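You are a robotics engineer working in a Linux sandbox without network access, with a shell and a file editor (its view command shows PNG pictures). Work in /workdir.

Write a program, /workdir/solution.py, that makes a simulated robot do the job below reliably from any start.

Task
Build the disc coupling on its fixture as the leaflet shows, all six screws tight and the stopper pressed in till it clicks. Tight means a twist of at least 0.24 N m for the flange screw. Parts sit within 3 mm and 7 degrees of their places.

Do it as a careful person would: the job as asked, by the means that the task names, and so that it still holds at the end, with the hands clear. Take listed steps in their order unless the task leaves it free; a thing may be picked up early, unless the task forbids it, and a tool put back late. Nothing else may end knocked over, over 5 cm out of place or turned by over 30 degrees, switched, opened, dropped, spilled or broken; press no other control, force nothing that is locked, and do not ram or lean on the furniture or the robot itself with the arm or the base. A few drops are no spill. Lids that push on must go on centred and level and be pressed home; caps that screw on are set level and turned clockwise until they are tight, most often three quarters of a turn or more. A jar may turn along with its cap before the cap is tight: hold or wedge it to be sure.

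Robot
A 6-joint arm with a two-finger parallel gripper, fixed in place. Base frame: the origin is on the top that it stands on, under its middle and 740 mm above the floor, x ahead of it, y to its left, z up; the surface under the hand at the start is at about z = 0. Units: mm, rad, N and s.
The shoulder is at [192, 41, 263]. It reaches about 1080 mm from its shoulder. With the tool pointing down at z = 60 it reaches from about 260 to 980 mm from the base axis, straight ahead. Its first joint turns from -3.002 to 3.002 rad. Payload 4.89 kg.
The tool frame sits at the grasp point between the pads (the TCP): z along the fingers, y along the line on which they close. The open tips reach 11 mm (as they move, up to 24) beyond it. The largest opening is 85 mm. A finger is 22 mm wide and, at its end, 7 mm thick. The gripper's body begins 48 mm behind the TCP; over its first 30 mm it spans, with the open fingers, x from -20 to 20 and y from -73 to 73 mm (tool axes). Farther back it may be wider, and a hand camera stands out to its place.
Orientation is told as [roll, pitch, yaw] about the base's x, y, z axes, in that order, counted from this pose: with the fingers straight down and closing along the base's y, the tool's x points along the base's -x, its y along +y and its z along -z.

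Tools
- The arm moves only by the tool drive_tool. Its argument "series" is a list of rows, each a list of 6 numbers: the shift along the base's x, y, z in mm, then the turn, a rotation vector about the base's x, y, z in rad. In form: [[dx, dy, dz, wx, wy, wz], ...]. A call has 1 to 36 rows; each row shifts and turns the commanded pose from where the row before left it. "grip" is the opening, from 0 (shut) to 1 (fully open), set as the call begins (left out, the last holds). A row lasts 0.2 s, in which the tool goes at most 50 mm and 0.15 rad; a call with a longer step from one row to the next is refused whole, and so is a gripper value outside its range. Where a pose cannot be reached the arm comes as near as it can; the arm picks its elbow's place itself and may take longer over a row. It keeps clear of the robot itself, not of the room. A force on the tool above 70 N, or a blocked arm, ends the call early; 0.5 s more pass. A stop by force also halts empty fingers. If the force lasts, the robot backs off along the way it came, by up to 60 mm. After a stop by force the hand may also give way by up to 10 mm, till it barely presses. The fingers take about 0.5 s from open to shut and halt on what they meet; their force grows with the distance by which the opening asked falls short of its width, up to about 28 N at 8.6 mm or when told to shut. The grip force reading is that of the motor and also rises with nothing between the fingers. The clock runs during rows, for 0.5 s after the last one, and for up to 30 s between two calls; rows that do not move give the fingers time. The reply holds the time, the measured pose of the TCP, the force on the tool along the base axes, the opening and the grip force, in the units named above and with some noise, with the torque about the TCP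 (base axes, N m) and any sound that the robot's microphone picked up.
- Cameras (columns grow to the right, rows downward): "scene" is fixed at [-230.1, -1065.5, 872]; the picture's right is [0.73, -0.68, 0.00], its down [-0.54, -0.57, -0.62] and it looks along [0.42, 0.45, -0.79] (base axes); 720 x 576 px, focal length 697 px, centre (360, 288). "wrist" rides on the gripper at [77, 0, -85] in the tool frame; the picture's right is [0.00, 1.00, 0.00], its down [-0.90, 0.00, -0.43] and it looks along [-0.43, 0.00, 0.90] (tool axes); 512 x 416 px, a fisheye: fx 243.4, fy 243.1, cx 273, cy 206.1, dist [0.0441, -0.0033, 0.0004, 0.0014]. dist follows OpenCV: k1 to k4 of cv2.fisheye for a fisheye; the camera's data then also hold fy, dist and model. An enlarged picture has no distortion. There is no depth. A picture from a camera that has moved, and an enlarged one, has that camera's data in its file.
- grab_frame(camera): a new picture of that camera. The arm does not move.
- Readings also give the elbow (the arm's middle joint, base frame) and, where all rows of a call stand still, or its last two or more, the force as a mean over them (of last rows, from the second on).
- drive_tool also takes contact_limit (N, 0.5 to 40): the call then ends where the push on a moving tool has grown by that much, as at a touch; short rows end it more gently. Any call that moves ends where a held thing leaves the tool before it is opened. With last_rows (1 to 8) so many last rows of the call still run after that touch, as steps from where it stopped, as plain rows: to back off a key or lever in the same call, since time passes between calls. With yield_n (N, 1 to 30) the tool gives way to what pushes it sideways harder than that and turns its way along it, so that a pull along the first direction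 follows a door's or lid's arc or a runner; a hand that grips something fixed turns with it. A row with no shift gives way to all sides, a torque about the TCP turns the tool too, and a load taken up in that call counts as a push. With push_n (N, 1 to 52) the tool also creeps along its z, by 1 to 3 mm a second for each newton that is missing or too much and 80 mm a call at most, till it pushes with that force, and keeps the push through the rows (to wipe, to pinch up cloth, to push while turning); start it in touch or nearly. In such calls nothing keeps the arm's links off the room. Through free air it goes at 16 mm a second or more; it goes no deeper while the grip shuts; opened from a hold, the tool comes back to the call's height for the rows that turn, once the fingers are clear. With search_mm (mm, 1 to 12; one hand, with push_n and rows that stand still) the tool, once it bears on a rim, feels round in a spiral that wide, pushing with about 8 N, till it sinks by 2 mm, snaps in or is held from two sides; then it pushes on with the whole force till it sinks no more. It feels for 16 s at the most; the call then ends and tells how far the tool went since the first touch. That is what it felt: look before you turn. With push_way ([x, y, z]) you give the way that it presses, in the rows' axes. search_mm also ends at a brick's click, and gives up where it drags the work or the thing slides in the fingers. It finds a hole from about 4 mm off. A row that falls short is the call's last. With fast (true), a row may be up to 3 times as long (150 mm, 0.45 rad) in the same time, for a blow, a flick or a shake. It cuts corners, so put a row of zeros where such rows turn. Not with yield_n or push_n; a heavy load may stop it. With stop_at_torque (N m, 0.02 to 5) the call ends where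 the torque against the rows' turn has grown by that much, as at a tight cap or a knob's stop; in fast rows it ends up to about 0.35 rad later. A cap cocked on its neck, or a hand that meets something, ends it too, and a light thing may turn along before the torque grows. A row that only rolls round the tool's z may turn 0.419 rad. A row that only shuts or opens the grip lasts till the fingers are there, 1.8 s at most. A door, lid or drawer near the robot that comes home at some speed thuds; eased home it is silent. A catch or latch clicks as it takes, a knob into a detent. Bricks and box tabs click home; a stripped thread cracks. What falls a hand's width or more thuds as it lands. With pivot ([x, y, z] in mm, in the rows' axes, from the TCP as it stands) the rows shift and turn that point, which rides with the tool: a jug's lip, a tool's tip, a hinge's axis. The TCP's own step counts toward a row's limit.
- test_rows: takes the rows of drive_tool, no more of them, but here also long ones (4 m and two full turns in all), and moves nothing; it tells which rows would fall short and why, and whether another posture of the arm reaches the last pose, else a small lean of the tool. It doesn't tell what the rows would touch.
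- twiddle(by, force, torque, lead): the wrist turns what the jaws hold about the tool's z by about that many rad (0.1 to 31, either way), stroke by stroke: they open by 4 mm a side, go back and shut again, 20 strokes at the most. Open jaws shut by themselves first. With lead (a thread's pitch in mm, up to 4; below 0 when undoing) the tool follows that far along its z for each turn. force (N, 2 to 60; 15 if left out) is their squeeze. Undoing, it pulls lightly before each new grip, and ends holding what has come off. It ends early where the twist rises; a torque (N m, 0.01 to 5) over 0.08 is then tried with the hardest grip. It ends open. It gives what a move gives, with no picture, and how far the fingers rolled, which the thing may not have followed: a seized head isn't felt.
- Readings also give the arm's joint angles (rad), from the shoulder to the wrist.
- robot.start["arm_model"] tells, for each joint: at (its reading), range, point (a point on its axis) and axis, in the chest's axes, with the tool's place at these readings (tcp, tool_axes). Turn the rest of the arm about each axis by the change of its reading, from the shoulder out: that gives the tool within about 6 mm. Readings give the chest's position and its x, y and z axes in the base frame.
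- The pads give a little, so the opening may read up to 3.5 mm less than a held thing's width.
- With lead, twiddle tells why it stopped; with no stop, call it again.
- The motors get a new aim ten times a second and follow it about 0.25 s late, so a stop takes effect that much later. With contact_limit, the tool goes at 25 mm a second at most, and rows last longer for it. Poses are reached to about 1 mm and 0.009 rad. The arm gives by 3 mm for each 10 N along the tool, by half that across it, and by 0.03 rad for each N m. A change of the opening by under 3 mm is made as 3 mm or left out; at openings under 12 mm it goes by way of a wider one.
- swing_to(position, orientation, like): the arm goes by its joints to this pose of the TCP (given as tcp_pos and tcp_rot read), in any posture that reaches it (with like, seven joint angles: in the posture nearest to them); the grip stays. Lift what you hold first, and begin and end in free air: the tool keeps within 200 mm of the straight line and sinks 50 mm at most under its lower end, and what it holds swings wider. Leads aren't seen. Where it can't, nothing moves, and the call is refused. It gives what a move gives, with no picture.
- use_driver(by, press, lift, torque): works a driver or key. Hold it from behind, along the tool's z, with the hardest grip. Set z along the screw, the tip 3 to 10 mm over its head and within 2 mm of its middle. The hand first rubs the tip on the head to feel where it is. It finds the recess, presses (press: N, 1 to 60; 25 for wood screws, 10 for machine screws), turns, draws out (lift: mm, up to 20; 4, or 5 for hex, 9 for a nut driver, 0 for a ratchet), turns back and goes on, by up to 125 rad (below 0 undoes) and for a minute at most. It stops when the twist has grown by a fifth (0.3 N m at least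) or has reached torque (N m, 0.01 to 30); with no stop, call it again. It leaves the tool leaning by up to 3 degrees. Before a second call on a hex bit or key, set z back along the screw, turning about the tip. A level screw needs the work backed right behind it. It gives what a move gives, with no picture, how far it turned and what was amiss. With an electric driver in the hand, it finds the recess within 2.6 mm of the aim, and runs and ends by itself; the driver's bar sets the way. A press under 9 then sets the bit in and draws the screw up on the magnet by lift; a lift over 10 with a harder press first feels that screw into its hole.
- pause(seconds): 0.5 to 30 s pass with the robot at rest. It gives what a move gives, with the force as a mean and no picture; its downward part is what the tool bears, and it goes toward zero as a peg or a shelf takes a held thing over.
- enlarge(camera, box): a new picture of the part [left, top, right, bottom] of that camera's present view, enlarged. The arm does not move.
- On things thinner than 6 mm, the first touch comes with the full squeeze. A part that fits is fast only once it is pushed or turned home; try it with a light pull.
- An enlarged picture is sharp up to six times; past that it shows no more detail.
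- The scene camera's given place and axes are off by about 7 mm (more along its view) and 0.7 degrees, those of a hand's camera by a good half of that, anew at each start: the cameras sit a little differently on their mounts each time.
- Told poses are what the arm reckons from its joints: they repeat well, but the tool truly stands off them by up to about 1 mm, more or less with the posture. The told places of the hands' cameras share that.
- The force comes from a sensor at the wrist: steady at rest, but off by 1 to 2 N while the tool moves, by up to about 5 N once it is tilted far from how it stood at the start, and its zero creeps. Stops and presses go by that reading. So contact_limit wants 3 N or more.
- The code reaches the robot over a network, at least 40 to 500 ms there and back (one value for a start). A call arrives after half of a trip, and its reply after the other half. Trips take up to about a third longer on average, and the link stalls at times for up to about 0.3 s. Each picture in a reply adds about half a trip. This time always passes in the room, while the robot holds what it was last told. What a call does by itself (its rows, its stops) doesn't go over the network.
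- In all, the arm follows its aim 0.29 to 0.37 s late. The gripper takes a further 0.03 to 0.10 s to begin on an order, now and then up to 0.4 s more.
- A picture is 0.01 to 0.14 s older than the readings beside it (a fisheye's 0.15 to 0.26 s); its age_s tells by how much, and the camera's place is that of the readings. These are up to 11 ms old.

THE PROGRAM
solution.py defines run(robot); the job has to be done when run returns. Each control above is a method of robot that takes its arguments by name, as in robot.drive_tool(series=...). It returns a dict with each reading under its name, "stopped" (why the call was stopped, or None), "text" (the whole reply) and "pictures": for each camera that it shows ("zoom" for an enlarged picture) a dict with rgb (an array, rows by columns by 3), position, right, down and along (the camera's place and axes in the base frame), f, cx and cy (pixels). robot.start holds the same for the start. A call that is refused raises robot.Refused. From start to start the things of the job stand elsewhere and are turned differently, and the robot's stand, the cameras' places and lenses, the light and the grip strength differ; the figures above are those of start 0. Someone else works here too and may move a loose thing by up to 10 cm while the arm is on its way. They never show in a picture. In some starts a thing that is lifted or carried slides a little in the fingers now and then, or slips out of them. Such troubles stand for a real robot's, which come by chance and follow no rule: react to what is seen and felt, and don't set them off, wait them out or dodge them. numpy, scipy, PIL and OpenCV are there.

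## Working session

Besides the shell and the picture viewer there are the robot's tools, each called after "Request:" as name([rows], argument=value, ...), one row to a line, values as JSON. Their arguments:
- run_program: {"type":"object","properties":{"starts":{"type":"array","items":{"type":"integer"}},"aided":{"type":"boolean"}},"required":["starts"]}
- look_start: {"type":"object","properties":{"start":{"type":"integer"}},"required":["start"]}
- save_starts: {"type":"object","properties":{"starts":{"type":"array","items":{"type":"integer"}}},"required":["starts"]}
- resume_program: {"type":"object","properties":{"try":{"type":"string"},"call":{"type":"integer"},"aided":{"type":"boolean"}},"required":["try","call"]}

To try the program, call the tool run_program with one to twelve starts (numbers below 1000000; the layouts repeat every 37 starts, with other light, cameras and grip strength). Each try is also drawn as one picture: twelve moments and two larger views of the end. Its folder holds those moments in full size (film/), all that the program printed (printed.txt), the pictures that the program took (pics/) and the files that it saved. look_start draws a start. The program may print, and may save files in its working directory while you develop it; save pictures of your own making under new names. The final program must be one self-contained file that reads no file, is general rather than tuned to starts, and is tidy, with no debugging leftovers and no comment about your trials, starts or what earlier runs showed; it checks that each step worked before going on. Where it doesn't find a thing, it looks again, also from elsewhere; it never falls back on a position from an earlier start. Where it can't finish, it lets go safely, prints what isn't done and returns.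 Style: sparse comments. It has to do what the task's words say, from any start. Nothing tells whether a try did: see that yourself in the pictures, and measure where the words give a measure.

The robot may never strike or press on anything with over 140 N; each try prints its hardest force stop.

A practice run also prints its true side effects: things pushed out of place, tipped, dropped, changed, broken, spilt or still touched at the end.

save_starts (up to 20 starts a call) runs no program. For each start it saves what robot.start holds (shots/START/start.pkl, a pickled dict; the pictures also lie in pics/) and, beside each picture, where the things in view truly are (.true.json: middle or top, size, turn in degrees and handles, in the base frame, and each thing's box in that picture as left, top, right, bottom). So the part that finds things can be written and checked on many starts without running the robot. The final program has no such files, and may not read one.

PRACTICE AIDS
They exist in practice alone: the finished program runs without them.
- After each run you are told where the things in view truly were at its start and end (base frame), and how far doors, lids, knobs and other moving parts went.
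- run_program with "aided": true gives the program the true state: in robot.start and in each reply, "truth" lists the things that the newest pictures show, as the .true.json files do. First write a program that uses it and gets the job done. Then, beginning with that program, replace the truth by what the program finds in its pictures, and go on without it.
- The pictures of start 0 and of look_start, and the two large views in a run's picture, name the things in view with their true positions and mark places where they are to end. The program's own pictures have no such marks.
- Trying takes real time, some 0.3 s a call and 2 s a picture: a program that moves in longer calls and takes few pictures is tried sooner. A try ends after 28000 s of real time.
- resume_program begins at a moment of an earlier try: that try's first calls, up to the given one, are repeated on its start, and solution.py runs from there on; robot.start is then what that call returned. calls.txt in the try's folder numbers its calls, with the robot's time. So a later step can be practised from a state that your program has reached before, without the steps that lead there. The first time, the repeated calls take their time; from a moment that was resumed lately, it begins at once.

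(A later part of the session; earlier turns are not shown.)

```bash
cd /workdir; cat src/f_plan.py
```

```text
# ---------------------------------------------------------------- planning

BLOCKED = 100.0
TURNS = np.arange(24) * TAU / 24

# For each kind: its width in the jaws and their opening, the grasp's place on its axis,
# the least and the greatest depth of that place in the pads, and how far the tips may sink below it.
GRASPS = {'thick hub': (36.0, 60.0, 21.5, 0.0, 6.0, 6.0), 'thin hub': (36.0, 60.0, 21.5, 0.0, 6.0, 6.0),
          'disc': (82.8, 85.1, 7.0, 0.0, 3.0, 3.0), 'bush': (19.0, 34.0, 7.5, 0.0, 3.0, 3.0),
          'stopper': (26.0, 42.0, 12.5, 0.0, 3.0, 3.0), 'screw': (18.0, 32.0, 0.75, 3.5, 5.0, 9.0)}
TIP_HEIGHT = 1.4

Grip = namedtuple('Grip', 'tool width opening cost')
Plan = namedtuple('Plan', 'cost thing grip target', defaults=(BLOCKED, None, None, None))


def upright_tool(point, yaw):
    return frame(point, turn(UP * yaw) @ DOWN)


def lean_of(tool):
    return angle(tool[:3, 2], -UP)


def lean_cost(lean):
    return 10 * lean ** 2 + 6 * lean


def grip_at(point, closing, lean, width, opening, least, most, sink):
    """The hand closes along a line through the point and leans about that line, its lowest corner kept up."""
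    z = turn(closing * lean) @ unit(closing * closing[2] - UP)
    x = np.cross(closing, z)
    sink = min(sink, point[2] - TIP_HEIGHT - abs(closing[2]) * (opening / 2 + 6.6))
    inset = np.clip((sink + least * z[2]) / max(abs(x[2]), 1e-3), 3.5, 11)
    depth = np.clip((sink - inset * abs(x[2])) / -z[2], 0.7 * least, most)
    tool = frame(point + x * np.sign(x[2]) * (11 - inset) - z * (tip_reach(width) - depth),
                 np.column_stack([x, closing, z]))
    oblique = max(0.8 - unit(carry(tool, MOUNT[:3, 3]) - point)[2], 0)
    return Grip(tool, width, opening, lean_cost(lean_of(tool)) + 8 * oblique + 25 * abs(closing[2]))


def tip_shows(hold):
    """True if the camera sees past the handle to the tip of a key that is held like this."""
    eye = carry(inv(hold), MOUNT[:3, 3])
    return not SHAPES['key'].hides((3.1 * unit(eye * [1, 1, 0]) + UP * 4)[None], eye, 0.0)[0]


def key_grips(key):
    """By the handle's sides or else by its ends, the leans counted from straight behind."""
    point, (x, y, z), found = carry(key.T, UP * KEY_GRIP), key.T[:3, :3].T, []
    by_sides = (16.0, 34.0, 12.0, 28.5 if z[2] > 0.8 else 17.0, 40.0)
    for closing, sizes, extra in ((y, by_sides, 0), (x, (72.0, 85.1, 3.0, 10.0, 40.0), 12)):
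        for way in (closing, -closing) if abs(closing[2]) < 0.72 else ():
            down = unit(way * way[2] - UP)
            leans = np.arctan2(np.cross(z, down) @ way, -z @ down) + np.arange(-22, 23) * 0.113
            for grip in (grip_at(point, way, lean, *sizes) for lean in leans[np.abs(leans) < 1.15]):
                found.append(grip._replace(cost=grip.cost + extra + 15 * (not tip_shows(inv(grip.tool) @ key.T))))
    return sorted(found, key=lambda grip: grip.cost)


def grips(thing, makeshift=False):
    """All ways to take hold of a thing, the plainest first; makeshift ones serve only to move it aside."""
    if thing.kind == 'key':
        return key_grips(thing)
    width, opening, along, least, most, sink = GRASPS[thing.kind]
    point, axis = carry(thing.T, UP * along), thing.T[:3, 2]
    ways, leans = [heading(a) for a in TURNS], np.arange(-6, 7) * 0.17
    if thing.kind == 'disc':
        ways = [heading(yaw_of(thing.T) + TAU / 4 + a) for a in TURNS[::4]]
    elif abs(axis[2]) < 0.8:
        across, leans = unit(np.cross(UP, axis)), np.arange(-10, 11) * 0.113
        ways = [side * turn(axis * roll) @ across for side in (1, -1) for roll in (0, 0.11, -0.11)]
        least, sink = max(least, 1.5), 9.0

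    def family(extra, point, ways, *sizes):
        found = [grip_at(point, way, lean, *sizes) for way in ways for lean in leans]
        return [grip._replace(cost=grip.cost + extra) for grip in found]
    found = family(0, point, ways, width, opening, least, most, sink)
    if thing.kind in LYING:
        found += family(6, point, ways, width, width + 6, least, most, sink)
    if makeshift and thing.kind == 'screw' and abs(axis[2]) < 0.8:
        aslant = [turn(axis * roll) @ way for way in ways[::3] for roll in (0.2, -0.2, 0.3, -0.3)]
        found += family(6, point, aslant, width, width + 6, 2.5, most, sink)
        for along in (-15, -21):
            by_shank = family(10, carry(thing.T, UP * along), ways[::3], 7.6, 17.0, 2.0, 3.5, 4.5)
            found += [grip for grip in by_shank if grip.tool[:3, 2] @ axis > -0.17]
        if axis[2] > 0:
            ends = [side * unit(axis * [1, 1, 0]) for side in (1, -1)]
            found += family(12, thing.middle * [1, 1, 0] + UP * 5.5, ends, 35.3, 50.0, 1.0, 4.0, 9.0)
    if makeshift and thing.kind in LYING:
        level = [grip for grip in found if abs(grip.tool[2, 0]) < 0.05]
        found += [grip._replace(tool=grip.tool @ frame([x, 0, 0]), cost=grip.cost + 5)
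                  for grip in level for x in (-6.5, 6.5)]
    return sorted(found, key=lambda grip: grip.cost)


def release_width(width):
    return min(width + 11, 85.1)


@lru_cache(None)
def body_cloud(kind):
    shape = SHAPES[kind]
    lines = [np.linspace(a, b, 2 + int((b - a) / 14)) for a, b in zip(shape.lo, shape.hi)]
    P = np.stack(np.meshgrid(*lines), -1).reshape(-1, 3)
    return P[shape.distance(P) < 8]


def within_reach(T):
    """The pose itself or, if it is too far out, the nearest towards the arm's base."""
    inward = unit((FIRST_AXIS - T[:3, 3]) * [1, 1, 0])
    return next((P for P in (shifted(T, inward * d) for d in range(0, 200, 8)) if reachable(P)), T)


class Room:
    """The things that are known, and a map of heights for all else."""

    def __init__(self, grid, height, things):
        self.grid, self.things, self.banned = grid, things, []
        self.leaflet = find_leaflet(height, grid)
        height[grid.footprint(self.leaflet, 20, np.arange(0, 260, 20.0))] = 0
        front = np.flatnonzero((height == 0).sum(0) > 20).max()
        height[:, front - 3:] = 0
        self.height = height
        self.update()

    def update(self):
        for thing in self.things:
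            self.height[self.grid.footprint(thing, 10 + 0.45 * thing.corners[:, 2].max())] = 0
        height = np.maximum(self.height, 140 * ndimage.binary_opening(self.height > 0, np.ones((6, 6))))
        self.maps = np.dstack([ndimage.distance_transform_edt(height <= z) * self.grid.cell
                               for z in np.r_[0, LEVELS[:-1]]]).astype(np.float32)

    def unknown(self, P):
        """How far each point is from all that the map holds."""
        i, j = np.clip(self.grid.cell_of(P).round().astype(int), 0, self.grid.n - 1).T
        return np.hypot(self.maps[j, i], np.maximum(P[:, 2:] - LEVELS, 0)).min(1)

    def crowding(self, P, rooms, skip=(), floor=0.0):
        """A cost for how near the points come to anything: BLOCKED or more if they lack their room."""
        low = (P[:, 2] - rooms).min() - floor
        spares = [max((self.unknown(P) - rooms).min() - 6, -5)] + [low] * int(low < 0)
        lo, hi = (P - rooms[:, None]).min(0), (P + rooms[:, None]).max(0)
        for thing in [*self.things, self.leaflet]:
            middle, reach = thing.middle, thing.shape.radius + 6
            if thing not in skip and (middle > lo - reach).all() and (middle < hi + reach).all():
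                near = ((P - middle) ** 2).sum(1) < (rooms + reach) ** 2
                if near.any():
                    spares.append((thing.distance(P[near]) - rooms[near]).min())
        spares = np.array(spares)
        return float((0.15 * np.clip(6 - spares, 0, 6) ** 2 + (spares < 0) * (BLOCKED - 10 * spares)).sum())

    def robot_cloud(self, tool, width, joints):
        P, rooms = hand_cloud(round(width))
        links = np.vstack([np.linspace(joints[0], joints[1], 6), joints[2:]])
        return np.vstack([carry(tool, P), links]), np.r_[rooms, np.full(len(links), 60.0)]

    def pose_cost(self, tool, widths, skip, rise, give=0.0):
        """What it costs to stand at a pose that is entered from above, and the last joint's angle there."""
        found, top = solve_arm(tool), shifted(tool, UP * rise)
        if found is None or not allowed(found[0]) or not reachable(top) or abs(found[0][5]) > 2.85:
            return 3 * BLOCKED, 0.0
        if found[0][0] < -1.8 and not reachable(shifted(tool, UP * (rise + 60))):
            return 3 * BLOCKED, 0.0
        cost = 6.0 * (not reachable(shifted(top, 14 * unit((tool[:3, 3] - FIRST_AXIS) * [1, 1, 0]))))
        cost += 12.0 * sum(norm(gap(T, tool) * [1, 1, 1, 40, 40, 40]) < 14 for T in self.banned)
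        for width in widths:
            if cost < BLOCKED:
                P, rooms = self.robot_cloud(tool, width, found[1])
                cost += self.crowding(P, rooms - give, skip)
        return cost, found[0][5]

    def grip_cost(self, thing, grip, skip=(), give=0.0):
        widths = grip.width, grip.opening
        cost, roll = self.pose_cost(grip.tool, widths, (thing, *skip), hover_of(thing.kind) + 8, give)
        return cost + grip.cost, roll

    def can_grip(self, thing, skip=()):
        return any(self.grip_cost(thing, grip, skip)[0] < BLOCKED for grip in grips(thing, True))

    def dragging(self, thing):
        """The best pose for the shut finger tips on top of a thing and the way to draw it, or None."""
        P = carry(thing.T, thing.shape.edges[:, :3])
        crown, best = P[P[:, 2] > P[:, 2].max() - 0.4].mean(0), (BLOCKED / 2, None)
        others = [t for t in self.things if t is not thing] + [self.leaflet]
        for way in map(heading, TURNS):
            ahead = crown * [1, 1, 0] + UP * 6 + way * np.array([[18], [45], [70]])
            clear = np.min([self.unknown(ahead), *(t.distance(ahead) for t in others)], axis=0).clip(None, 40).mean()
            jam = max(0.0, *(-t.distance(P + way * 10).min() for t in others))
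            for side in (way, -way):
                tool = upright_tool(crown - 7 * way + UP * tip_reach(0), azimuth(side))
                cost = max(self.pose_cost(shifted(tool, way * s), (0,), (thing,), 40)[0] for s in (0, 24))
                best = min(best, (cost + 5 * jam - 2 * clear, (tool, way * 24)), key=lambda choice: choice[0])
        return best[1]

    def placing(self, thing, hold, width, targets, roll, memory, bound=BLOCKED, give=0.0):
        """The best target for a thing held like this, as (cost, pose); low targets are preferred."""
        best = (bound, None)
        for T in targets:
            tool = T @ inv(hold)
            cost = lean_cost(lean_of(tool)) + 0.5 * max(T[2, 3] - targets[0][2, 3], 0) * (thing.kind != 'key')
            if cost < best[0]:
                name = (tool[:3] * [30, 30, 30, 1.5]).round().astype(int).tobytes()
                if name not in memory:
                    memory[name] = self.pose_cost(tool, (width, release_width(width)), (thing,), 48, give)
                cost += memory[name][0] + 0.25 * abs(memory[name][1] - roll)
                best = min(best, (cost, T), key=lambda choice: choice[0])
        return best

    def plan(self, things, targets, roll, skip=(), makeshift=False):
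        """The best way to bring one of these things to one of the targets; its thing is None if there is none."""
        best, memory, choices = Plan(), {}, []
        ups = np.array([T[2, :3] for T in targets])
        for thing in things:
            bound = BLOCKED
            for grip in grips(thing, makeshift):
                turned = np.arccos(np.clip((ups @ (-grip.tool[:3, 2] @ thing.T[:3, :3])).max(), -1, 1))
                least = lean_cost(turned)
                if turned < (1.2 if makeshift else 0.95) and grip.cost + least < bound:
                    cost, grip_roll = self.grip_cost(thing, grip, skip)
                    cost += 0.25 * abs(grip_roll - roll)
                    bound = min(bound, cost + least + 25)
                    choices.append((cost + least, cost, grip_roll, thing, grip))
        for least, cost, grip_roll, thing, grip in sorted(choices, key=lambda choice: choice[0]):
            if least < best.cost:
                hold = inv(grip.tool) @ thing.T
                more, T = self.placing(thing, hold, grip.width, targets, grip_roll, memory, best.cost - cost)
                best = best if T is None else Plan(cost + more, thing, grip, T)
        return best

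    def handy(self, thing, poses, targets, count):
        """Those of the poses from which the thing could best go on to one of the targets."""
        was, rated = thing.T, []
        for thing.T in poses:
            rated.append((self.plan([thing], targets, 0.0).cost, thing.T))
        thing.T = was
        return [T for cost, T in sorted(rated, key=lambda r: r[0])[:count] if cost < BLOCKED]

    def free_spots(self, thing, count):
        """Open places on the table, in easy reach and apart from each other."""
        P = self.grid.points[::4, ::4].reshape(-1, 3)
        far = np.linalg.norm((P - FIRST_AXIS)[:, :2], axis=1)
        P = P[(far > 520) & (far < 750) & (self.height[::4, ::4].ravel() == 0)]
        P = P[np.abs(carry(inv(self.things[0].T), P)[:, :2]).max(1) < 270]
        clear = np.min([self.unknown(P)] + [t.distance(P + UP * 6) - 30 * (t.shape.radius > 75)
                                            for t in [*self.things, self.leaflet] if t is not thing], axis=0)
        worth = np.minimum(clear, 75 + thing.shape.radius) - 0.03 * np.linalg.norm(P - thing.middle, axis=1)
        spots = []
        for k in np.argsort(-worth):
            if len(spots) < count and clear[k] > thing.shape.radius + 12 and all(norm(P[k] - p) > 70 for p in spots):
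                spots.append(P[k])
        return spots

    def way_cost(self, corners, width, load, hold, bound):
        cargo = carry(hold, body_cloud(load.kind)) if load else np.zeros((0, 3))
        poses = corners[:1] + [T for a, b in zip(corners, corners[1:]) for T in steps_between(a, b, 24, 0.2)]
        worst = 0.0
        for T in poses:
            found = solve_arm(T)
            if found is None or not allowed(found[0]):
                worst = max(worst, 1.5 * BLOCKED)
            if found is not None:
                P, rooms = self.robot_cloud(T, width, found[1])
                worst = max(worst, self.crowding(np.vstack([P, carry(T, cargo)]),
                                                 np.r_[rooms, np.zeros(len(cargo))] + 10, (load,), 26))
            if worst >= bound:
                break
        return worst

    def route(self, start, goal, width, load=None, hold=None):
        """Corners of the lowest way that is clear: up, across and down, perhaps by way of an upright pose."""
        best = (np.inf, None)
        for level, detour in [(z, 0) for z in (0, 70, 90, 110, 135, 165, 200)] + \
                [(z, k) for z in (135, 200, 260, 340) for k in (0, 1, 2, 3)]:
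            a, b = (within_reach(shifted(T, UP * max(level - T[2, 3], 0))) for T in (start, goal))
            middle = 0.3 * (a[:3, 3] + b[:3, 3]) + 0.4 * (self.things[0].middle * [1, 1, 0] + UP * max(level, a[2, 3]))
            righted = [within_reach(frame(middle, swing(T[:3, 2], -UP) @ T[:3, :3])) for T in (a, b)]
            corners = [a, *([], righted[:1], righted[1:], righted)[detour], b]
            best = min(best, (self.way_cost(corners, width, load, hold, best[0]), corners), key=lambda way: way[0])
            if best[0] < BLOCKED:
                break
        return best[1] + [goal]


def hover_of(kind):
    return 55.0 if kind == 'key' else 38.0
```

```bash
cd /workdir; cat src/g_bench.py
```

```text
# ---------------------------------------------------------------- looking, taking and putting

KIT = {'rack': 1, 'key': 1, 'holder': 1, 'thick hub': 1, 'thin hub': 1, 'disc': 1, 'stopper': 1, 'screw': 6, 'bush': 6}
ROUND_THE_FIXTURE = [(150, -130, 0), (170, 170, 0), (0, 300, 0), (-130, 170, 0), (-130, -110, 0), (0, -230, 0)]
# How far above its place each part first meets what it goes on to.
ENTRY = {'thick hub': 27.0, 'bush': 3.0, 'disc': 10.0, 'thin hub': 4.0, 'stopper': 8.0, 'screw': 16.0}


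class Trouble(Exception):
    """The job cannot go on."""


class Mishap(Exception):
    """A step has to be tried again, after a new look at the table near this place."""

    def __init__(self, text, place=None):
        super().__init__(text)
        self.place = place


def viewpoint(point, height=440.0):
    """A pose from which the wrist camera looks down on a place, leaning outwards if it is far."""
    d = (point - FIRST_AXIS) * [1, 1, 0]
    for a in azimuth(d) + np.arange(0, 1.5, 0.04):
        out = heading(a)
        for pull in range(0, 600, 15):
            R = turn(np.cross(out, UP) * np.arctan(pull / height)) @ turn(UP * a) @ DOWN
            eye = FIRST_AXIS * [1, 1, 0] + out * (max(norm(d) - 50, 400) - pull) + UP * height
            T = frame(eye - R @ MOUNT[:3, 3], R)
            found = solve_arm(shifted(T, out * 15))
            if found is not None and found[0][2] > 0.25:
                break
        if reachable(T) and solve_arm(T)[0][0] > -1.82:
            break
    return T


class Bench:
    """The arm, what is known of the table, and the thing in the hand with its pose there (hold)."""

    def __init__(self, robot):
        self.arm = Arm(robot)
        self.things, self.built, self.doubts = [], [], []
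        self.room = self.grid = self.odds = self.held = self.hold = self.grip = None

    def loose(self, *kinds):
        return [t for t in self.things if t.kind in kinds and t not in self.built]

    def one(self, kind):
        if not self.loose(kind):
            raise Mishap('the %s is not in sight' % kind, self.things[0].middle)
        return self.loose(kind)[0]

    def others(self, thing):
        if self.held:
            self.held.T = self.arm.T @ self.hold
        return [t for t in beside(thing.middle, self.things) if t is not thing]

    # Moving

    def go(self, goal, width=None):
        arm = self.arm
        corners = [goal] if self.room is None else \
            self.room.route(arm.aim, goal, max(width or 0, arm.width), self.held, self.hold)
        path = [arm.aim]
        for T in corners:
            if norm(gap(path[-1], T)) > 1e-3:
                path += steps_between(path[-1], T, 45, 0.14) + [T]
        done = arm.run(path[1:] + [goal], free=True, **({} if width is None else {'grip': min(width / 85.1, 1.0)}))
        self.mind_load()
        if not done:
            arm.follow([goal], rest=1, free=True, contact_limit=10)
            self.mind_load()
        if norm(gap(arm.T, goal) * [1, 1, 1, 60, 60, 60]) > 8:
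            if self.room is not None:
                self.room.banned.append(goal)
            raise Mishap('the arm did not get to its place')

    def rise(self, by, **options):
        self.arm.follow([within_reach(shifted(self.arm.aim, UP * by))], rest=1, free=True, **options)
        self.mind_load()

    def mind_load(self):
        if self.held and self.arm.width < max(self.grip.width - 12, 0.45 * self.grip.width):
            thing, self.held = self.held, None
            self.things.remove(thing)
            raise Mishap('the %s slipped from the fingers' % thing.kind, self.arm.T[:3, 3])

    def leave_start(self):
        """Up to where nothing is in the way, after a swing away from the mast if that is near."""
        T, a = self.arm.aim, -1.7 - self.arm.reply['joint angles'][0]
        lift = UP * max(355 - T[2, 3], 0)
        if a > 0.1:
            arc = [frame(FIRST_AXIS) @ flat(0, 0, 0, s) @ frame(-FIRST_AXIS) @ T for s in np.linspace(0, a, 6)[1:]]
            self.arm.follow(arc, rest=1)
        self.arm.follow([within_reach(shifted(self.arm.aim, lift))], rest=1, free=True)

    # Looking over the table

    def scan(self, point):
        self.go(viewpoint(point), None if self.held else 85.1)
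        return [self.arm.enlarge([u - 78, v - 78, u + 78, v + 78]) for v in (78, 178) for u in (143, 273, 403)]

    def see_pads(self):
        """Finds the camera's mount from pictures of the finger pads."""
        arm, views = self.arm, []
        for width in (21, 50, 85.1):
            arm.grip(width, 5)
            views.append(arm.zoom(carry(arm.T, pad_shape(arm.width).edges[:, :3])))
        view = views[0]
        _, T = search(view, [Thing('pads', np.eye(4), pad_shape(view.width))],
                      [view.tool @ frame(UP * dz) for dz in range(-9, 10, 3)], 12, blur=3, ways=view.tool[:3, :2].T)[0]
        arm.mount = inv(T) @ view.C
        for chosen in (views[:1], views):
            arm.mount, _ = calibrated(arm.mount, chosen, [], (6, 4, 3, 2))
        return views

    def find_fixture(self, middle):
        grid, views = Grid(frame(middle), 2.5), []
        for point in [middle] + [middle + 190 * heading(a) for a in TURNS[::4]]:
            views += self.scan(point)
            found = find('fixture', views, grid, [], 1, grid.within(middle, 420).astype(np.float32))
            if found and found[0][0] > 0.55:
                return found[0][1], views
        raise Trouble('the fixture was not found')

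    def calibrate(self, pads, sights, views):
        self.arm.mount, _ = calibrated(self.arm.mount, pads, sights, FAR)
        for view in views:
            view.C = view.tool @ self.arm.mount

    def survey(self):
        scene = self.arm.robot.start['pictures']['scene']
        middle = np.array(scene['position']) - np.array(scene['along']) * scene['position'][2] / scene['along'][2]
        self.leave_start()
        self.go(viewpoint(middle))
        pads = self.see_pads()
        fixture, views = self.find_fixture(middle)
        for point in carry(fixture.T, ROUND_THE_FIXTURE):
            views += self.scan(point)
        far = best_views(views, fixture.middle, 70, 7)
        self.calibrate(pads, [(fixture, far)], views)
        near, yaw = [], azimuth(fixture.middle - FIRST_AXIS)
        self.go(upright_tool(fixture.middle + UP * 300, yaw))
        for side in (-1, 1):
            self.go(upright_tool(fixture.middle + heading(yaw + side * 1.4) * 30 + UP * 110, yaw + side * 1.4))
            near.append(self.arm.zoom(fixture.corners))
        self.calibrate(pads, [(fixture, far + near)], views)
        self.things.append(fixture)
        self.built.append(fixture)
        self.grid, coarse = Grid(fixture.T, 2.5), Grid(fixture.T, 5.0)
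        self.room = Room(coarse, heights_seen(views, coarse), self.things)
        away = np.linalg.norm(self.grid.points - fixture.T[:3, 3], axis=2)
        on_mat = self.room.leaflet.distance(self.grid.points) > 5
        self.odds = (np.clip(1.55 - away / 600, 0, 1) * (away < 600) * on_mat).astype(np.float32)
        self.take_stock(views)
        if self.missing():
            self.look_about(fixture.middle, views)

    def missing(self):
        counts = {kind: count - sum(t.kind == kind for t in self.things) for kind, count in KIT.items()}
        return {kind: count for kind, count in counts.items() if count > 0}

    def take_stock(self, views):
        """Checks the loose things that these pictures show, and looks for those that are missing."""
        for thing in self.loose(*KIT):
            chosen = best_views(views, thing.middle, thing.shape.radius, 2)
            if chosen and thing is not self.held and unit(chosen[0].eye - thing.middle)[2] > 0.8:
                if fitted(chosen, thing.kind, [thing.T], 3, self.others(thing), [2, 2, 0.3, 0.01, 0.01, 0.05])[0] < 0.5:
                    self.things.remove(thing)
        for kind, count in self.missing().items():
            odds = self.odds.copy()
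            for doubt in self.doubts:
                odds[self.grid.within(doubt.middle, 14)] *= 0.75 if doubt.kind == kind else 1.0
            known = [t for t in self.things if t is not self.held]
            self.things += [thing for _, thing in find(kind, views, self.grid, known, count, odds)]
        for key in self.loose('key'):
            chosen = best_views(views, key.middle, 60, 3)
            if len(chosen) > 1 and self.key_stand(key)[0]:
                key.T = self.fit_key(key, chosen)[1].T
        self.room.update()

    def look_about(self, place, views=()):
        """Looks near a place, then farther and farther afield, until nothing is missing."""
        views, fixture = list(views), self.things[0]
        inward = unit((fixture.middle - place) * [1, 1, 0] + [1, 0, 0])
        round_it = carry(fixture.T, 0.8 * np.array(ROUND_THE_FIXTURE))
        for points in ([place], [place + 130 * inward], round_it[::2], round_it[1::2]):
            for point in points:
                local = np.clip(carry(inv(fixture.T), point), [-150, -300, 0], [300, 360, 0])
                views += self.scan(carry(fixture.T, local))
            self.take_stock(views)
            if not self.missing():
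                return

    # Looking closely

    def key_stand(self, key):
        """The rack or holder that the key stands in and its hole there, or two times None."""
        holes = [(base, hole) for base in self.loose('holder', 'rack')
                 for hole in (RACK_HOLES if base.kind == 'rack' else [HOLDER_HOLE])]
        if holes and key is not self.held and tilt_of(key.T) < 0.5 and key.T[2, 3] < 20:
            away = [norm((carry(base.T, hole) - key.middle)[:2]) for base, hole in holes]
            if min(away) < 24:
                return holes[np.argmin(away)]
        return None, None

    def fit_key(self, key, views):
        """A key that stands in a hole may lean about the middle of that hole."""
        base, hole = self.key_stand(key)
        T, along, spread = key.T, KEY_GRIP, [3, 3, 2, 0.05, 0.05, 0.1]
        if base:
            along, spread = (hole[2] - KEY_REST) / 2, [0.6, 0.6, 0.5, 0.08, 0.08, 0.15]
            R = T[:3, :3] if tilt_of(T) < 0.15 else turn(UP * yaw_of(T))
            T = frame(carry(base.T, hole - UP * along), R) @ frame(-UP * along)
        return key_fit(views, T, along, spread, self.others(key))

    def fit_part(self, thing, view):
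        tilt = tilt_of(thing.T)
        plain = thing.corners[:, 2].min() < 6 and min(abs(tilt - a) for a in (0, 1.36, TAU / 4, TAU / 2)) < 0.03
        round_one = thing.kind in LYING and abs(np.cos(tilt)) > 0.8
        turns = [0.0] if round_one else np.arange(-4, 5) * (0.07 if thing.kind in LYING else 0.025)
        poses = [frame(thing.middle) @ flat(0, 0, 0, a) @ frame(-thing.middle) @ thing.T for a in turns]
        loose = [3, 3, 0.2, 1e-3, 1e-3, 0.2] if plain else [3, 3, 1.0, 0.06, 0.06, 0.2]
        score, fit = fitted([view], thing.kind, poses, 7, self.others(thing), loose)
        if thing.kind in LYING and score < 0.6:
            rival, other = best_rest([view], thing.kind, thing.middle * [1, 1, 0], self.others(thing))
            return (rival, other) if rival > score + 0.1 else (score, fit)
        return score, fit

    def look(self, thing):
        """Fits a loose thing's pose anew from near by."""
        is_key, score = thing.kind == 'key', 0.0
        if is_key and self.key_stand(thing)[0]:
            self.look(self.key_stand(thing)[0])
        view = self.arm.zoom(thing.corners, 16 if is_key else 7)
        if view:
            score, fit = self.fit_key(thing, [view]) if is_key else self.fit_part(thing, view)
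        if score < (0.6 if is_key else 0.42):
            self.things.remove(thing)
            self.doubts.append(thing)
            raise Mishap('the %s is not where it was' % thing.kind, thing.middle)
        thing.T = fit.T

    def refit(self, thing, loose, T=None):
        """The pose of a built part as it shows from here, and how well it does."""
        T = thing.T if T is None else T
        view = self.arm.zoom(Thing(thing.kind, T).corners, 3)
        if view is None:
            return T, 0.0
        return refine([view], model(thing.kind), T, np.array(loose), self.others(thing))

    def check_hold(self):
        """Fits the held thing's pose in the hand anew; it may have slid between the pads."""
        thing = self.held
        view = self.arm.zoom(Thing(thing.kind, self.arm.T @ self.hold).corners, 6)
        fit = held_key if thing.kind == 'key' else held_part
        score, T = fit(view, Thing(thing.kind, view.tool @ self.hold), self.others(thing))
        if score > 0.3:
            self.hold = inv(view.tool) @ T
        return score > 0.3

    # Taking and putting

    def take(self, thing, grip):
        arm, hover = self.arm, hover_of(thing.kind)
        self.go(shifted(grip.tool, UP * hover), grip.opening)
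        local = inv(thing.T) @ grip.tool
        self.look(thing)
        planned = thing.T @ local
        grip = min((g for g in grips(thing, True) if g.opening == grip.opening),
                   key=lambda g: norm(gap(g.tool, planned) * [1, 1, 1, 200, 200, 200]), default=grip)
        if self.room.grip_cost(thing, grip, give=1.0)[0] >= BLOCKED:
            raise Mishap('there is no room for the fingers at the %s' % thing.kind)
        top = max(thing.corners[:, 2].max() - (grip.tool[2, 3] - tip_reach(grip.opening)), 0)
        arm.follow([shifted(grip.tool, UP * min(top + 5, hover))], rest=2, free=True)
        arm.follow([grip.tool], step=5, rest=1, contact_limit=5)
        if arm.T[2, 3] - grip.tool[2, 3] > 2.0:
            self.room.banned.append(planned)
            self.rise(hover)
            raise Mishap('the fingers met something at the %s' % thing.kind, thing.middle)
        arm.grip(0)
        if abs(arm.width + 0.6 - grip.width) > 2.6:
            self.room.banned.append(planned)
            arm.grip(grip.opening)
            self.rise(hover)
            self.things.remove(thing)
            raise Mishap('the fingers missed the %s' % thing.kind, thing.middle)
        self.held, self.grip, self.hold = thing, grip, inv(arm.T) @ thing.T
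        self.hold[1, 3] = (inv(grip.tool) @ thing.T)[1, 3]
        self.rise(hover + 8, step=15)

    def lower(self, target, entry, limit=6):
        """Brings the held thing down on to its place; gives how far above that it stopped."""
        arm, tool = self.arm, target @ inv(self.hold)
        arm.follow([shifted(tool, UP * (entry + 4))], step=20, rest=2, free=True)
        arm.follow([shifted(tool, UP * -1.5 * (self.held.kind != 'screw'))], step=2, rest=1, contact_limit=limit)
        self.mind_load()
        return arm.T[2, 3] - tool[2, 3]

    def let_go(self, rise=42):
        thing, self.held = self.held, None
        thing.T = self.arm.T @ self.hold
        self.arm.grip(release_width(self.grip.width))
        self.rise(rise, step=15)

    def choose_place(self, targets):
        return self.room.placing(self.held, self.hold, self.grip.width, targets, self.arm.roll, {}, give=1.0)[1]

    def resting_places(self, thing, onward):
        """Lists of poses on the open table, first those from which the thing can go on to an onward target."""
        spots, kind = self.room.free_spots(thing, 3), thing.kind
        up = [flat(p[0], p[1], 0, a) for p in spots for a in TURNS[::2]]
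        down = [lying(kind, T[:3, 3], yaw_of(T)) for T in up if kind in LYING]
        if kind == 'key':
            down = [T @ frame(UP * z, turn([0, tilt, 0]) @ turn(UP * (roll + a))) @ frame(-thing.shape.middle)
                    for z, tilt, roll in ((6.5, 1.52, TAU / 4), (21.5, 1.24, 0)) for a in (0, TAU / 2) for T in up[:24]]
            yield self.room.handy(thing, down[:24] + down[48:72], onward, 12) if onward else []
            yield [shifted(T, UP * lift) for lift in (0, 6) for T in down]
        elif kind == 'screw':
            rests = [(None, 0.5), (None, 2.5), (1.6, 3.0), (1.85, 3.5)]
            for poses in (self.room.handy(thing, down, onward, 12) if onward else [], down):
                yield [lying(kind, carry(T, UP * LYING[kind][1]), azimuth(T[:3, 2]), *rest) for rest in rests for T in poses]
        else:
            yield [shifted(T, UP * lift) for lift in (0, 1.5, 3) for T in up]
            yield [shifted(T, UP * lift) for lift in (0.5, 2.5) for T in down]

    def set_down(self, onward=(), places=None):
        """Puts the held thing down on the open table."""
        thing = self.held
        for targets in [places] if places else self.resting_places(thing, onward):
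            target = self.choose_place(targets)
            if target is not None:
                self.go(shifted(target @ inv(self.hold), UP * 38))
                self.lower(target, 6, 4)
                self.let_go()
                if tilt_of(target) < 0.5:
                    thing.T = shifted(target, -UP * target[2, 3])
                elif thing.kind in LYING:
                    thing.T = lying(thing.kind, carry(target, UP * LYING[thing.kind][1]), azimuth(target[:3, 2]))
                return
        if places:
            return self.set_down()
        raise Trouble('there is no place to put the %s down' % thing.kind)

    def set_aside(self, thing, onward=()):
        """Moves a loose part to the open table, if the hand can get at it."""
        if self.room.can_grip(thing):
            for targets in self.resting_places(thing, onward):
                plan = self.room.plan([thing], targets, self.arm.roll, makeshift=True) if targets else Plan()
                if plan.thing:
                    self.take(thing, plan.grip)
                    self.set_down(places=targets)
                    return True
        return False

    def drag(self, thing):
        """Draws a part that the fingers cannot get round towards open space, under their shut tips."""
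        found = None if self.room.can_grip(thing, self.loose(*ENTRY)) else self.room.dragging(thing)
        if found:
            arm, (tool, way) = self.arm, found
            self.go(shifted(tool, UP * 36), 0)
            arm.follow([shifted(tool, UP * 5)], step=15, rest=2, free=True)
            if not arm.follow([shifted(tool, UP * -4)], step=1, rest=1, contact_limit=3):
                arm.follow([shifted(arm.aim, UP * -0.8), shifted(arm.aim, way - UP * 0.8)], step=2, rest=1)
            self.rise(4, step=1)
            self.rise(36)
            self.things.remove(thing)
            self.look_about(thing.middle)
        return found is not None

    def persist(self, step, what, tries=9):
        """Repeats a step until it gives a result, looking over the table after each mishap."""
        place = None
        for _ in range(tries):
            try:
                if place is not None:
                    self.look_about(place)
                place, result = None, step()
                if result:
                    return result
            except Mishap as mishap:
                print('%s: %s' % (what, mishap))
                place = mishap.place
        raise Trouble('%s failed' % what)
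```

```bash
cd /workdir; cat src/h_job.py
```

```text
# ---------------------------------------------------------------- the job

LEAD = 1.25 / TAU
LOOSE_SCREW = 4.2
TWIST = 0.30
FIRST_ROLL = -2.75
TAPS = [(1.5, 0), (-1.5, 0), (0, 1.4), (0, -1.4), (2.8, 0), (-2.8, 0)]


def three_ways(z, yaw=0.0):
    return [flat(0, 0, z, yaw + k * TAU / 3) for k in range(3)]


def any_way(point, lifts=(0.0,)):
    return [flat(*(point + UP * lift), a) for lift in lifts for a in TURNS]


def is_straight(hold, tilt=0.12):
    """True for a key that sits deep between the pads, near the hand's axis and with its tip in sight."""
    handle = carry(hold, UP * KEY_GRIP)
    return angle(hold[:3, 2], -UP) < tilt and abs(hold[0, 0]) > 0.9 and abs(handle[0]) < 8 and handle[2] < 8 and \
        tip_shows(hold)


class Job(Bench):
    def __init__(self, robot):
        super().__init__(robot)
        self.key_yaw, self.moved, self.tight = None, [], []

    # Parts

    def clear_the_fixture(self):
        """Moves parts away that the growing coupling would cover or hem in."""
        fixture = self.things[0]
        stack = [Thing('thick hub', fixture.T @ flat(0, 0, z, z)) for z in (20, 39, 57.5)]
        for thing in beside(fixture.middle, self.loose('screw', 'bush', 'stopper', 'disc', 'thin hub'), 130):
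            rest = self.loose(*ENTRY)
            self.things += stack
            free = self.room.can_grip(thing, rest)
            del self.things[-len(stack):]
            if not free or stack[0].distance(carry(thing.T, thing.shape.edges[:, :3])).min() < 3:
                if self.set_aside(thing) or self.drag(thing):
                    return False
        return True

    def fetch(self, kind, targets):
        """Takes up a part so that it can go to one of the targets, or else makes way for that."""
        self.one(kind)
        parts = self.loose(kind)
        plan = self.room.plan(parts, targets, self.arm.roll)
        if plan.thing:
            self.take(plan.thing, plan.grip)
            return True
        if not self.key_is_in('holder') and self.room.plan(parts, targets, self.arm.roll, self.loose('key')).thing:
            self.stow_key('holder')
            return False
        around = [t for part in parts for t in beside(part.middle, self.loose(*ENTRY), 90) if t.kind != kind]
        for thing in sorted(parts + around, key=self.moved.count):
            self.moved.append(thing)
            if self.set_aside(thing, targets if thing.kind == kind else ()) or self.drag(thing):
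                return False
        raise Mishap('the hand cannot get at the %s' % kind, parts[0].middle)

    def insert(self, base, target, entry, slack):
        """Lowers the held thing into its place on the base; True once it is in."""
        arm, thing = self.arm, self.held
        local, tool = inv(base.T) @ target, target @ inv(self.hold)
        wide = thing.kind in ('thick hub', 'disc', 'thin hub')
        for attempt in range(4):
            aside = -unit(tool[:3, 0] * [1, 1, 0]) * 70 * wide
            if thing.kind == 'key':
                aside = -8 * unit(tool[:3, 0] * [1, 1, 0]) if tip_shows(self.hold) else 45 * tool[:3, 1]
            stance = shifted(tool, aside + UP * (entry + (22 if wide else 10)))
            self.go(stance if reachable(stance) else shifted(stance, -aside))
            if not self.check_hold():
                return False
            if base in self.built:
                T, score = self.refit(base, [0.7, 0.7, 0.4, 1e-3, 1e-3, 0.02])
            else:
                self.look(base)
                T, score = base.T, 1.0
            target = (T if score > 0.3 else base.T) @ local
            if norm(gap(tool, target @ inv(self.hold))[3:]) > 0.12:
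                return False
            tool = target @ inv(self.hold)
            arm.follow([shifted(tool, UP * (stance[2, 3] - tool[2, 3]))], rest=1, free=True)
            left = self.lower(target, entry)
            if thing.kind in ('key', 'screw'):
                left = self.feel_in(target, left, slack)
            elif left > slack and attempt:
                arm.run([arm.aim] * 2, push_n=8, search_mm=3, push_way=[0, 0, -1])
                self.mind_load()
                left = arm.T[2, 3] - tool[2, 3]
            if left <= slack and (thing.kind != 'screw' or self.stands_upright()):
                return True
            self.rise(entry + 10 - left, step=5)
        self.room.banned.append(tool)
        return False

    def feel_in(self, target, left, slack):
        """Taps round the hole until the tip drops in; gives how far above its place the held thing stopped."""
        across = unit(self.arm.aim[:3, 1] * [1, 1, 0])
        for a, b in TAPS:
            if left > slack:
                self.rise(3, step=3)
                left = self.lower(shifted(target, a * np.cross(across, UP) + b * across), left - 1)
        return left

    def stands_upright(self):
        T, score = self.refit(self.held, [1, 1, 1, 0.1, 0.1, 1e-3], self.arm.T @ self.hold)
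        return score > 0.3 and tilt_of(T) < 0.15

    def confirm(self, thing, base, target):
        """True if the part is seen in its place; else it counts as loose again."""
        least = 0.3 if thing.kind == 'screw' else 0.42
        for a in (None, 0.0, 2.0, -2.0):
            if a is not None:
                yaw = azimuth(target[:3, 3] - FIRST_AXIS) + a
                self.go(upright_tool(target[:3, 3] + heading(yaw) * 30 + UP * 90, yaw), 60)
            T, score = self.refit(base, [1, 1, 0.1, 1e-3, 1e-3, 0.03]) if base is not self.things[0] else (base.T, 1.0)
            if score > 0.45:
                target, base.T = T @ inv(base.T) @ target, T
            thing.T = target
            T, score = self.refit(thing, [1.5, 1.5, 1.5, 0.04, 0.04, 0.05])
            off = gap(target, T)
            if score > least and norm(off[:2]) < 2.2 and abs(off[2]) < 2.2 and norm(off[3:5]) < 0.1:
                thing.T = self.refit(thing, [1, 1, 0.05, 1e-4, 1e-4, 0.05])[0] if thing.shape.radius > 30 else target
                self.built.append(thing)
                return True
            if score > least + 0.15 and a is not None:
                thing.T = T
                raise Mishap('the %s does not sit in its place' % thing.kind)
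        self.things.remove(thing)
        raise Mishap('the %s is not seen in its place' % thing.kind, target[:3, 3])

    def fit(self, kind, base, slots, rest=0.0):
        """Brings a part of this kind to one of the slots on the base; it is let go there and sinks by rest."""
        def step():
            targets = [base.T @ slot for slot in slots]
            if self.held is None and not self.fetch(kind, targets):
                return None
            thing = self.held
            target = self.choose_place(targets) if thing.kind == kind and self.check_hold() else None
            slack = {'stopper': 6.5, 'screw': 2.5}.get(kind, 1.6)
            if target is None or not self.insert(base, target, ENTRY[kind], slack):
                self.set_down(targets if thing.kind == kind else ())
                return None
            self.let_go()
            height = base.T[2, 3] + rest if rest else thing.T[2, 3] if kind == 'stopper' else target[2, 3]
            return self.confirm(thing, base, shifted(target, UP * (height - target[2, 3]))) and thing
        return self.persist(step, 'fitting a ' + kind, 12)

    def fit_bushes(self, base, holes, z):
        for k in holes:
            self.fit('bush', base, any_way(bolt(k) + UP * z))

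    def fit_screws(self, base, z):
        seats = [bolt(k) + UP * z for k in (1, 3, 5)]
        screws = [self.fit('screw', base, any_way(seat, (12, 14.5, 17)), z + LOOSE_SCREW)
                  for seat in seats]
        for screw, seat in zip(screws, seats):
            self.persist(lambda: self.stroke(screw, base, seat), 'tightening a screw', 24)
            self.tight.append(screw)

    # The key

    def straight_grip(self, key):
        """The best grip from straight behind, or None."""
        rated = [(self.room.grip_cost(key, grip), grip) for grip in grips(key)
                 if is_straight(inv(grip.tool) @ key.T, 0.05)]
        rated = [(cost + 0.25 * abs(roll - self.arm.roll), grip) for (cost, roll), grip in rated if cost < BLOCKED]
        return min(rated, key=lambda r: r[0])[1] if rated else None

    def rack_stands(self, key):
        """Poses in the rack's empty holes from which the key can be taken from straight behind."""
        holes = [p for p in carry(self.one('rack').T, RACK_HOLES)
                 if all(t.kind in ('rack', 'key') for t in beside(p + UP * 12, self.things, 22))]
        poses = [flat(p[0], p[1], KEY_REST, a) for p in sorted(holes, key=lambda p: norm(p - FIRST_AXIS))[:4]
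                 for a in TURNS[::2]]
        was, stands = key.T, []
        for key.T in poses:
            stands += [key.T] * (self.straight_grip(key) is not None)
        key.T = was
        return stands

    def holder_stands(self):
        x, y, _ = self.one('holder').middle
        return [flat(x, y, KEY_REST, self.key_yaw + a) for a in (0, 0.12, -0.12, 0.24, -0.24)]

    def move_key(self, home):
        """Stands the key in the holder if that is asked for and can be reached, else in the rack."""
        key, rack = self.one('key'), self.one('rack')
        spare = self.rack_stands(key)
        stands = [(self.one('holder'), self.holder_stands()),
                  (rack, self.room.handy(key, spare, self.holder_stands(), 12))] if home else []
        stands.append((rack, spare))
        if self.held is None:
            plans = (self.room.plan([key], targets, self.arm.roll, makeshift=True) for _, targets in stands if targets)
            plan = next((plan for plan in plans if plan.thing), None)
            if plan:
                self.take(key, plan.grip)
            elif not self.set_aside(key, spare):
                raise Mishap('the hand cannot get at the key', key.middle)
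        if self.held:
            self.check_hold()
            for base, targets in stands:
                target = self.choose_place(targets)
                if target is not None:
                    if self.insert(base, target, base.shape.hi[2] - KEY_REST, 4.0):
                        self.let_go(55)
                        self.look(key)
                    return
            self.set_down(spare)

    def key_is_in(self, *kinds):
        return self.key_stand(self.one('key'))[0] in self.loose(*kinds)

    def stow_key(self, *kinds):
        self.persist(lambda: self.key_is_in(*kinds) or self.move_key(True), 'putting the key away')

    def fetch_key(self):
        """One step towards holding the key along the hand's axis; True once it is."""
        key = self.one('key')
        grip = None if self.held else self.straight_grip(key)
        if grip:
            self.take(key, grip)
        elif not (self.held and is_straight(self.hold)):
            self.move_key(False)
        return self.held is key

    # Screws

    def key_pose(self, tip, roll):
        """The tool's pose that stands the key upright with its tip at a point and the last joint at roll."""
        R = upright_tool(tip, 0.0)[:3, :3]
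        for _ in range(2):
            R = swing(R @ self.hold[:3, 2], UP) @ R
            T = frame(tip - R @ self.hold[:3, 3], R)
            R = turn(-UP * (roll - solve_arm(T)[0][5])) @ R
        return frame(tip - R @ self.hold[:3, 3], R)

    def key_turned(self, by):
        return self.arm.aim @ rolled(self.hold, -by) @ inv(self.hold)

    @property
    def tip(self):
        return carry(self.arm.T, self.hold[:3, 3])

    def sight_screw(self, screw, base, seat):
        """Holds the key over the screw and finds both from there; False if the key has slid too far."""
        pose = self.key_pose(carry(base.T, seat + UP * (HEAD_TOP + 18)), FIRST_ROLL)
        self.go(shifted(pose, -8 * pose[:3, 0]))
        if not self.check_hold() or not is_straight(self.hold):
            return False
        T, score = self.refit(base, [0.7, 0.7, 0.1, 1e-3, 1e-3, 0.02])
        hole = carry(T if score > 0.3 else base.T, seat)
        screw.T = frame([hole[0], hole[1], screw.T[2, 3]])
        T, score = self.refit(screw, [0.6, 0.6, 0.1, 1e-4, 1e-4, 1e-4])
        if score > 0.35 and norm((T - screw.T)[:2, 3]) < 1.6:
            screw.T[:2, 3] = T[:2, 3]
        return True

    def stroke(self, screw, base, seat):
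        """Turns the screw as far as the wrist goes; True once it is tight."""
        if not (self.fetch_key() and self.sight_screw(screw, base, seat)):
            return False
        arm, top = self.arm, carry(base.T, seat)[2] + HEAD_TOP
        axis, zero = screw.T[:3, 3] * [1, 1, 0], np.r_[arm.force, arm.torque]
        arm.follow([self.key_pose(axis + UP * (top + LOOSE_SCREW + 4), FIRST_ROLL)], step=8, rest=2, free=True)
        arm.follow([self.key_pose(axis + UP * (top - 8), FIRST_ROLL)], step=1.5, contact_limit=4)
        self.mind_load()
        head = np.clip(self.tip[2], screw.T[2, 3] + HEAD_TOP, top + LOOSE_SCREW + 1)
        twist = self.wrench(zero[5]) if self.run_down(axis, head, top, zero[5]) else None
        screw.T[2, 3] = (max(head - (arm.roll - FIRST_ROLL) * LEAD, top) if twist is None else top) - HEAD_TOP
        slack = self.draw_key(top + 18, zero)
        arm.run([rolled(arm.aim, a) for a in np.linspace(0, FIRST_ROLL - arm.roll, 15)[1:]], free=True)
        return twist is not None and twist - max(slack, zero[5]) > TWIST - 0.025

    def run_down(self, axis, head, top, zero):
        """Turns with a light press, feeling round for the recess; True when the twist rises with the key in it."""
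        arm = self.arm
        for wobble in (0.0, 1.0, 1.8):
            if self.tip[2] < top - 8.5:
                return False
            tip, roll = carry(arm.aim, self.hold[:3, 3]), solve_arm(arm.aim)[0][5]
            sunk = self.tip[2] < head - 3.5
            tip[:2] = tip[:2] if sunk else axis[:2]
            poses = [self.key_pose(tip + (not sunk) * wobble * np.sin(np.pi * k / 18) * heading(k * TAU / 6),
                                   roll + 0.098 * k) for k in range(1, 19)]
            if not arm.run(poses, push_n=8, stop_at_torque=0.1) or arm.torque[2] - zero > 0.08:
                for back in (0.0, -0.1):
                    arm.run([self.key_turned(back)] * 5, push_n=8)
                    self.mind_load()
                    if self.tip[2] < top - 2.5:
                        return True
                break
        return False

    def wrench(self, zero):
        """Turns in small steps until two readings in a row show enough twist; gives their mean."""
        arm, twists = self.arm, [zero, self.arm.torque[2]]
        while min(twists[-2:]) < zero + TWIST and len(twists) < 20 and arm.roll < 2.95:
            by = np.clip((zero + TWIST + 0.02 - twists[-1]) / 2.0, 0.012, 0.1)
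            arm.follow([self.key_turned(by)], twist=0.05, rest=2)
            twists.append(arm.torque[2])
        return np.mean(twists[-2:])

    def draw_key(self, level, zero):
        """Eases the twist and draws the key out without lifting the work; gives the torque's reading at rest."""
        arm = self.arm
        ease = max(arm.torque[2] - zero[5], 0) / 6.5
        for back in (ease + 0.09, 0.05, -0.1, 0.14, -0.09):
            arm.follow([shifted(self.key_turned(-back), UP * 0.35 * (arm.force[2] - zero[2]))], twist=0.05, rest=1)
            arm.follow([shifted(arm.aim, UP * 7.5)], step=2, rest=3)
            if arm.force[2] - zero[2] > -2.6:
                break
            arm.follow([shifted(arm.aim, UP * -7.5)], step=2, rest=2)
        slack = arm.torque[2]
        self.rise(max(level - self.tip[2], 3), step=8)
        return (slack + arm.torque[2]) / 2

    # The stopper

    def press(self, stopper, home):
        """Presses the stopper in with the shut finger tips."""
        arm = self.arm
        tool = upright_tool(home + UP * (18 + tip_reach(0)), yaw_of(arm.aim @ frame([0, 0, 0], DOWN)))
        self.go(shifted(tool, UP * 16), 0)
        arm.follow([shifted(tool, UP * -3)], step=1.5, contact_limit=4)
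        for force in (20, 34, 48):
            if not arm.clicked:
                arm.run([arm.aim] * 12, push_n=force)
        self.rise(55, step=8)
        stopper.T = frame(home)
        T, score = self.refit(stopper, [0.5, 0.5, 2, 0.03, 0.03, 1e-3])
        return arm.clicked or score > 0.5 and abs(T[2, 3] - home[2]) < 0.7

    # The whole

    def build(self):
        self.persist(lambda: self.room or self.survey() or True, 'looking over the table', 2)
        fixture = self.things[0]
        self.key_yaw = self.persist(lambda: [yaw_of(self.one('key').T)], 'finding the key')[0]
        with suppress(Trouble):
            self.persist(self.clear_the_fixture, 'clearing the fixture')
        thick = self.fit('thick hub', fixture, three_ways(20))
        self.fit_bushes(thick, (1, 3, 5), 11)
        disc = self.fit('disc', thick, three_ways(15.5))
        self.fit_screws(disc, 12)
        self.stow_key('holder', 'rack')
        self.fit_bushes(disc, (0, 2, 4), 9)
        thin = self.fit('thin hub', disc, three_ways(22, TAU / 6))
        self.fit_screws(thin, 8)
        self.stow_key('holder')
        self.arm.clicked = False
        stopper = self.fit('stopper', thin, any_way(UP * 24))
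        self.persist(lambda: self.press(stopper, carry(thin.T, UP * 24)), 'pressing the stopper in', 3)

    def stand_clear(self):
        """Puts down whatever is still held, and lifts the hand away."""
        with suppress(Trouble, Mishap):
            if self.held and self.held.kind == 'key':
                self.stow_key('holder')
            elif self.held:
                self.set_down()
        if self.held:
            self.arm.follow([shifted(self.arm.aim, UP * -self.arm.T[2, 3])], step=4, contact_limit=5)
            self.let_go()
        self.rise(max(200 - self.arm.T[2, 3], 0))

    def report(self):
        for kind in ENTRY:
            short = KIT[kind] - sum(t.kind == kind for t in self.built)
            if short:
                print('Not done: %d x %s not fitted' % (short, kind))
        if len(self.tight) < 6:
            print('Not done: %d screws not tight' % (6 - len(self.tight)))


def run(robot):
    job = Job(robot)
    try:
        job.build()
        print('The coupling is built.')
    except (Trouble, robot.Refused) as trouble:
        print('Not done: %s' % trouble)
        job.report()
    job.stand_clear()
```

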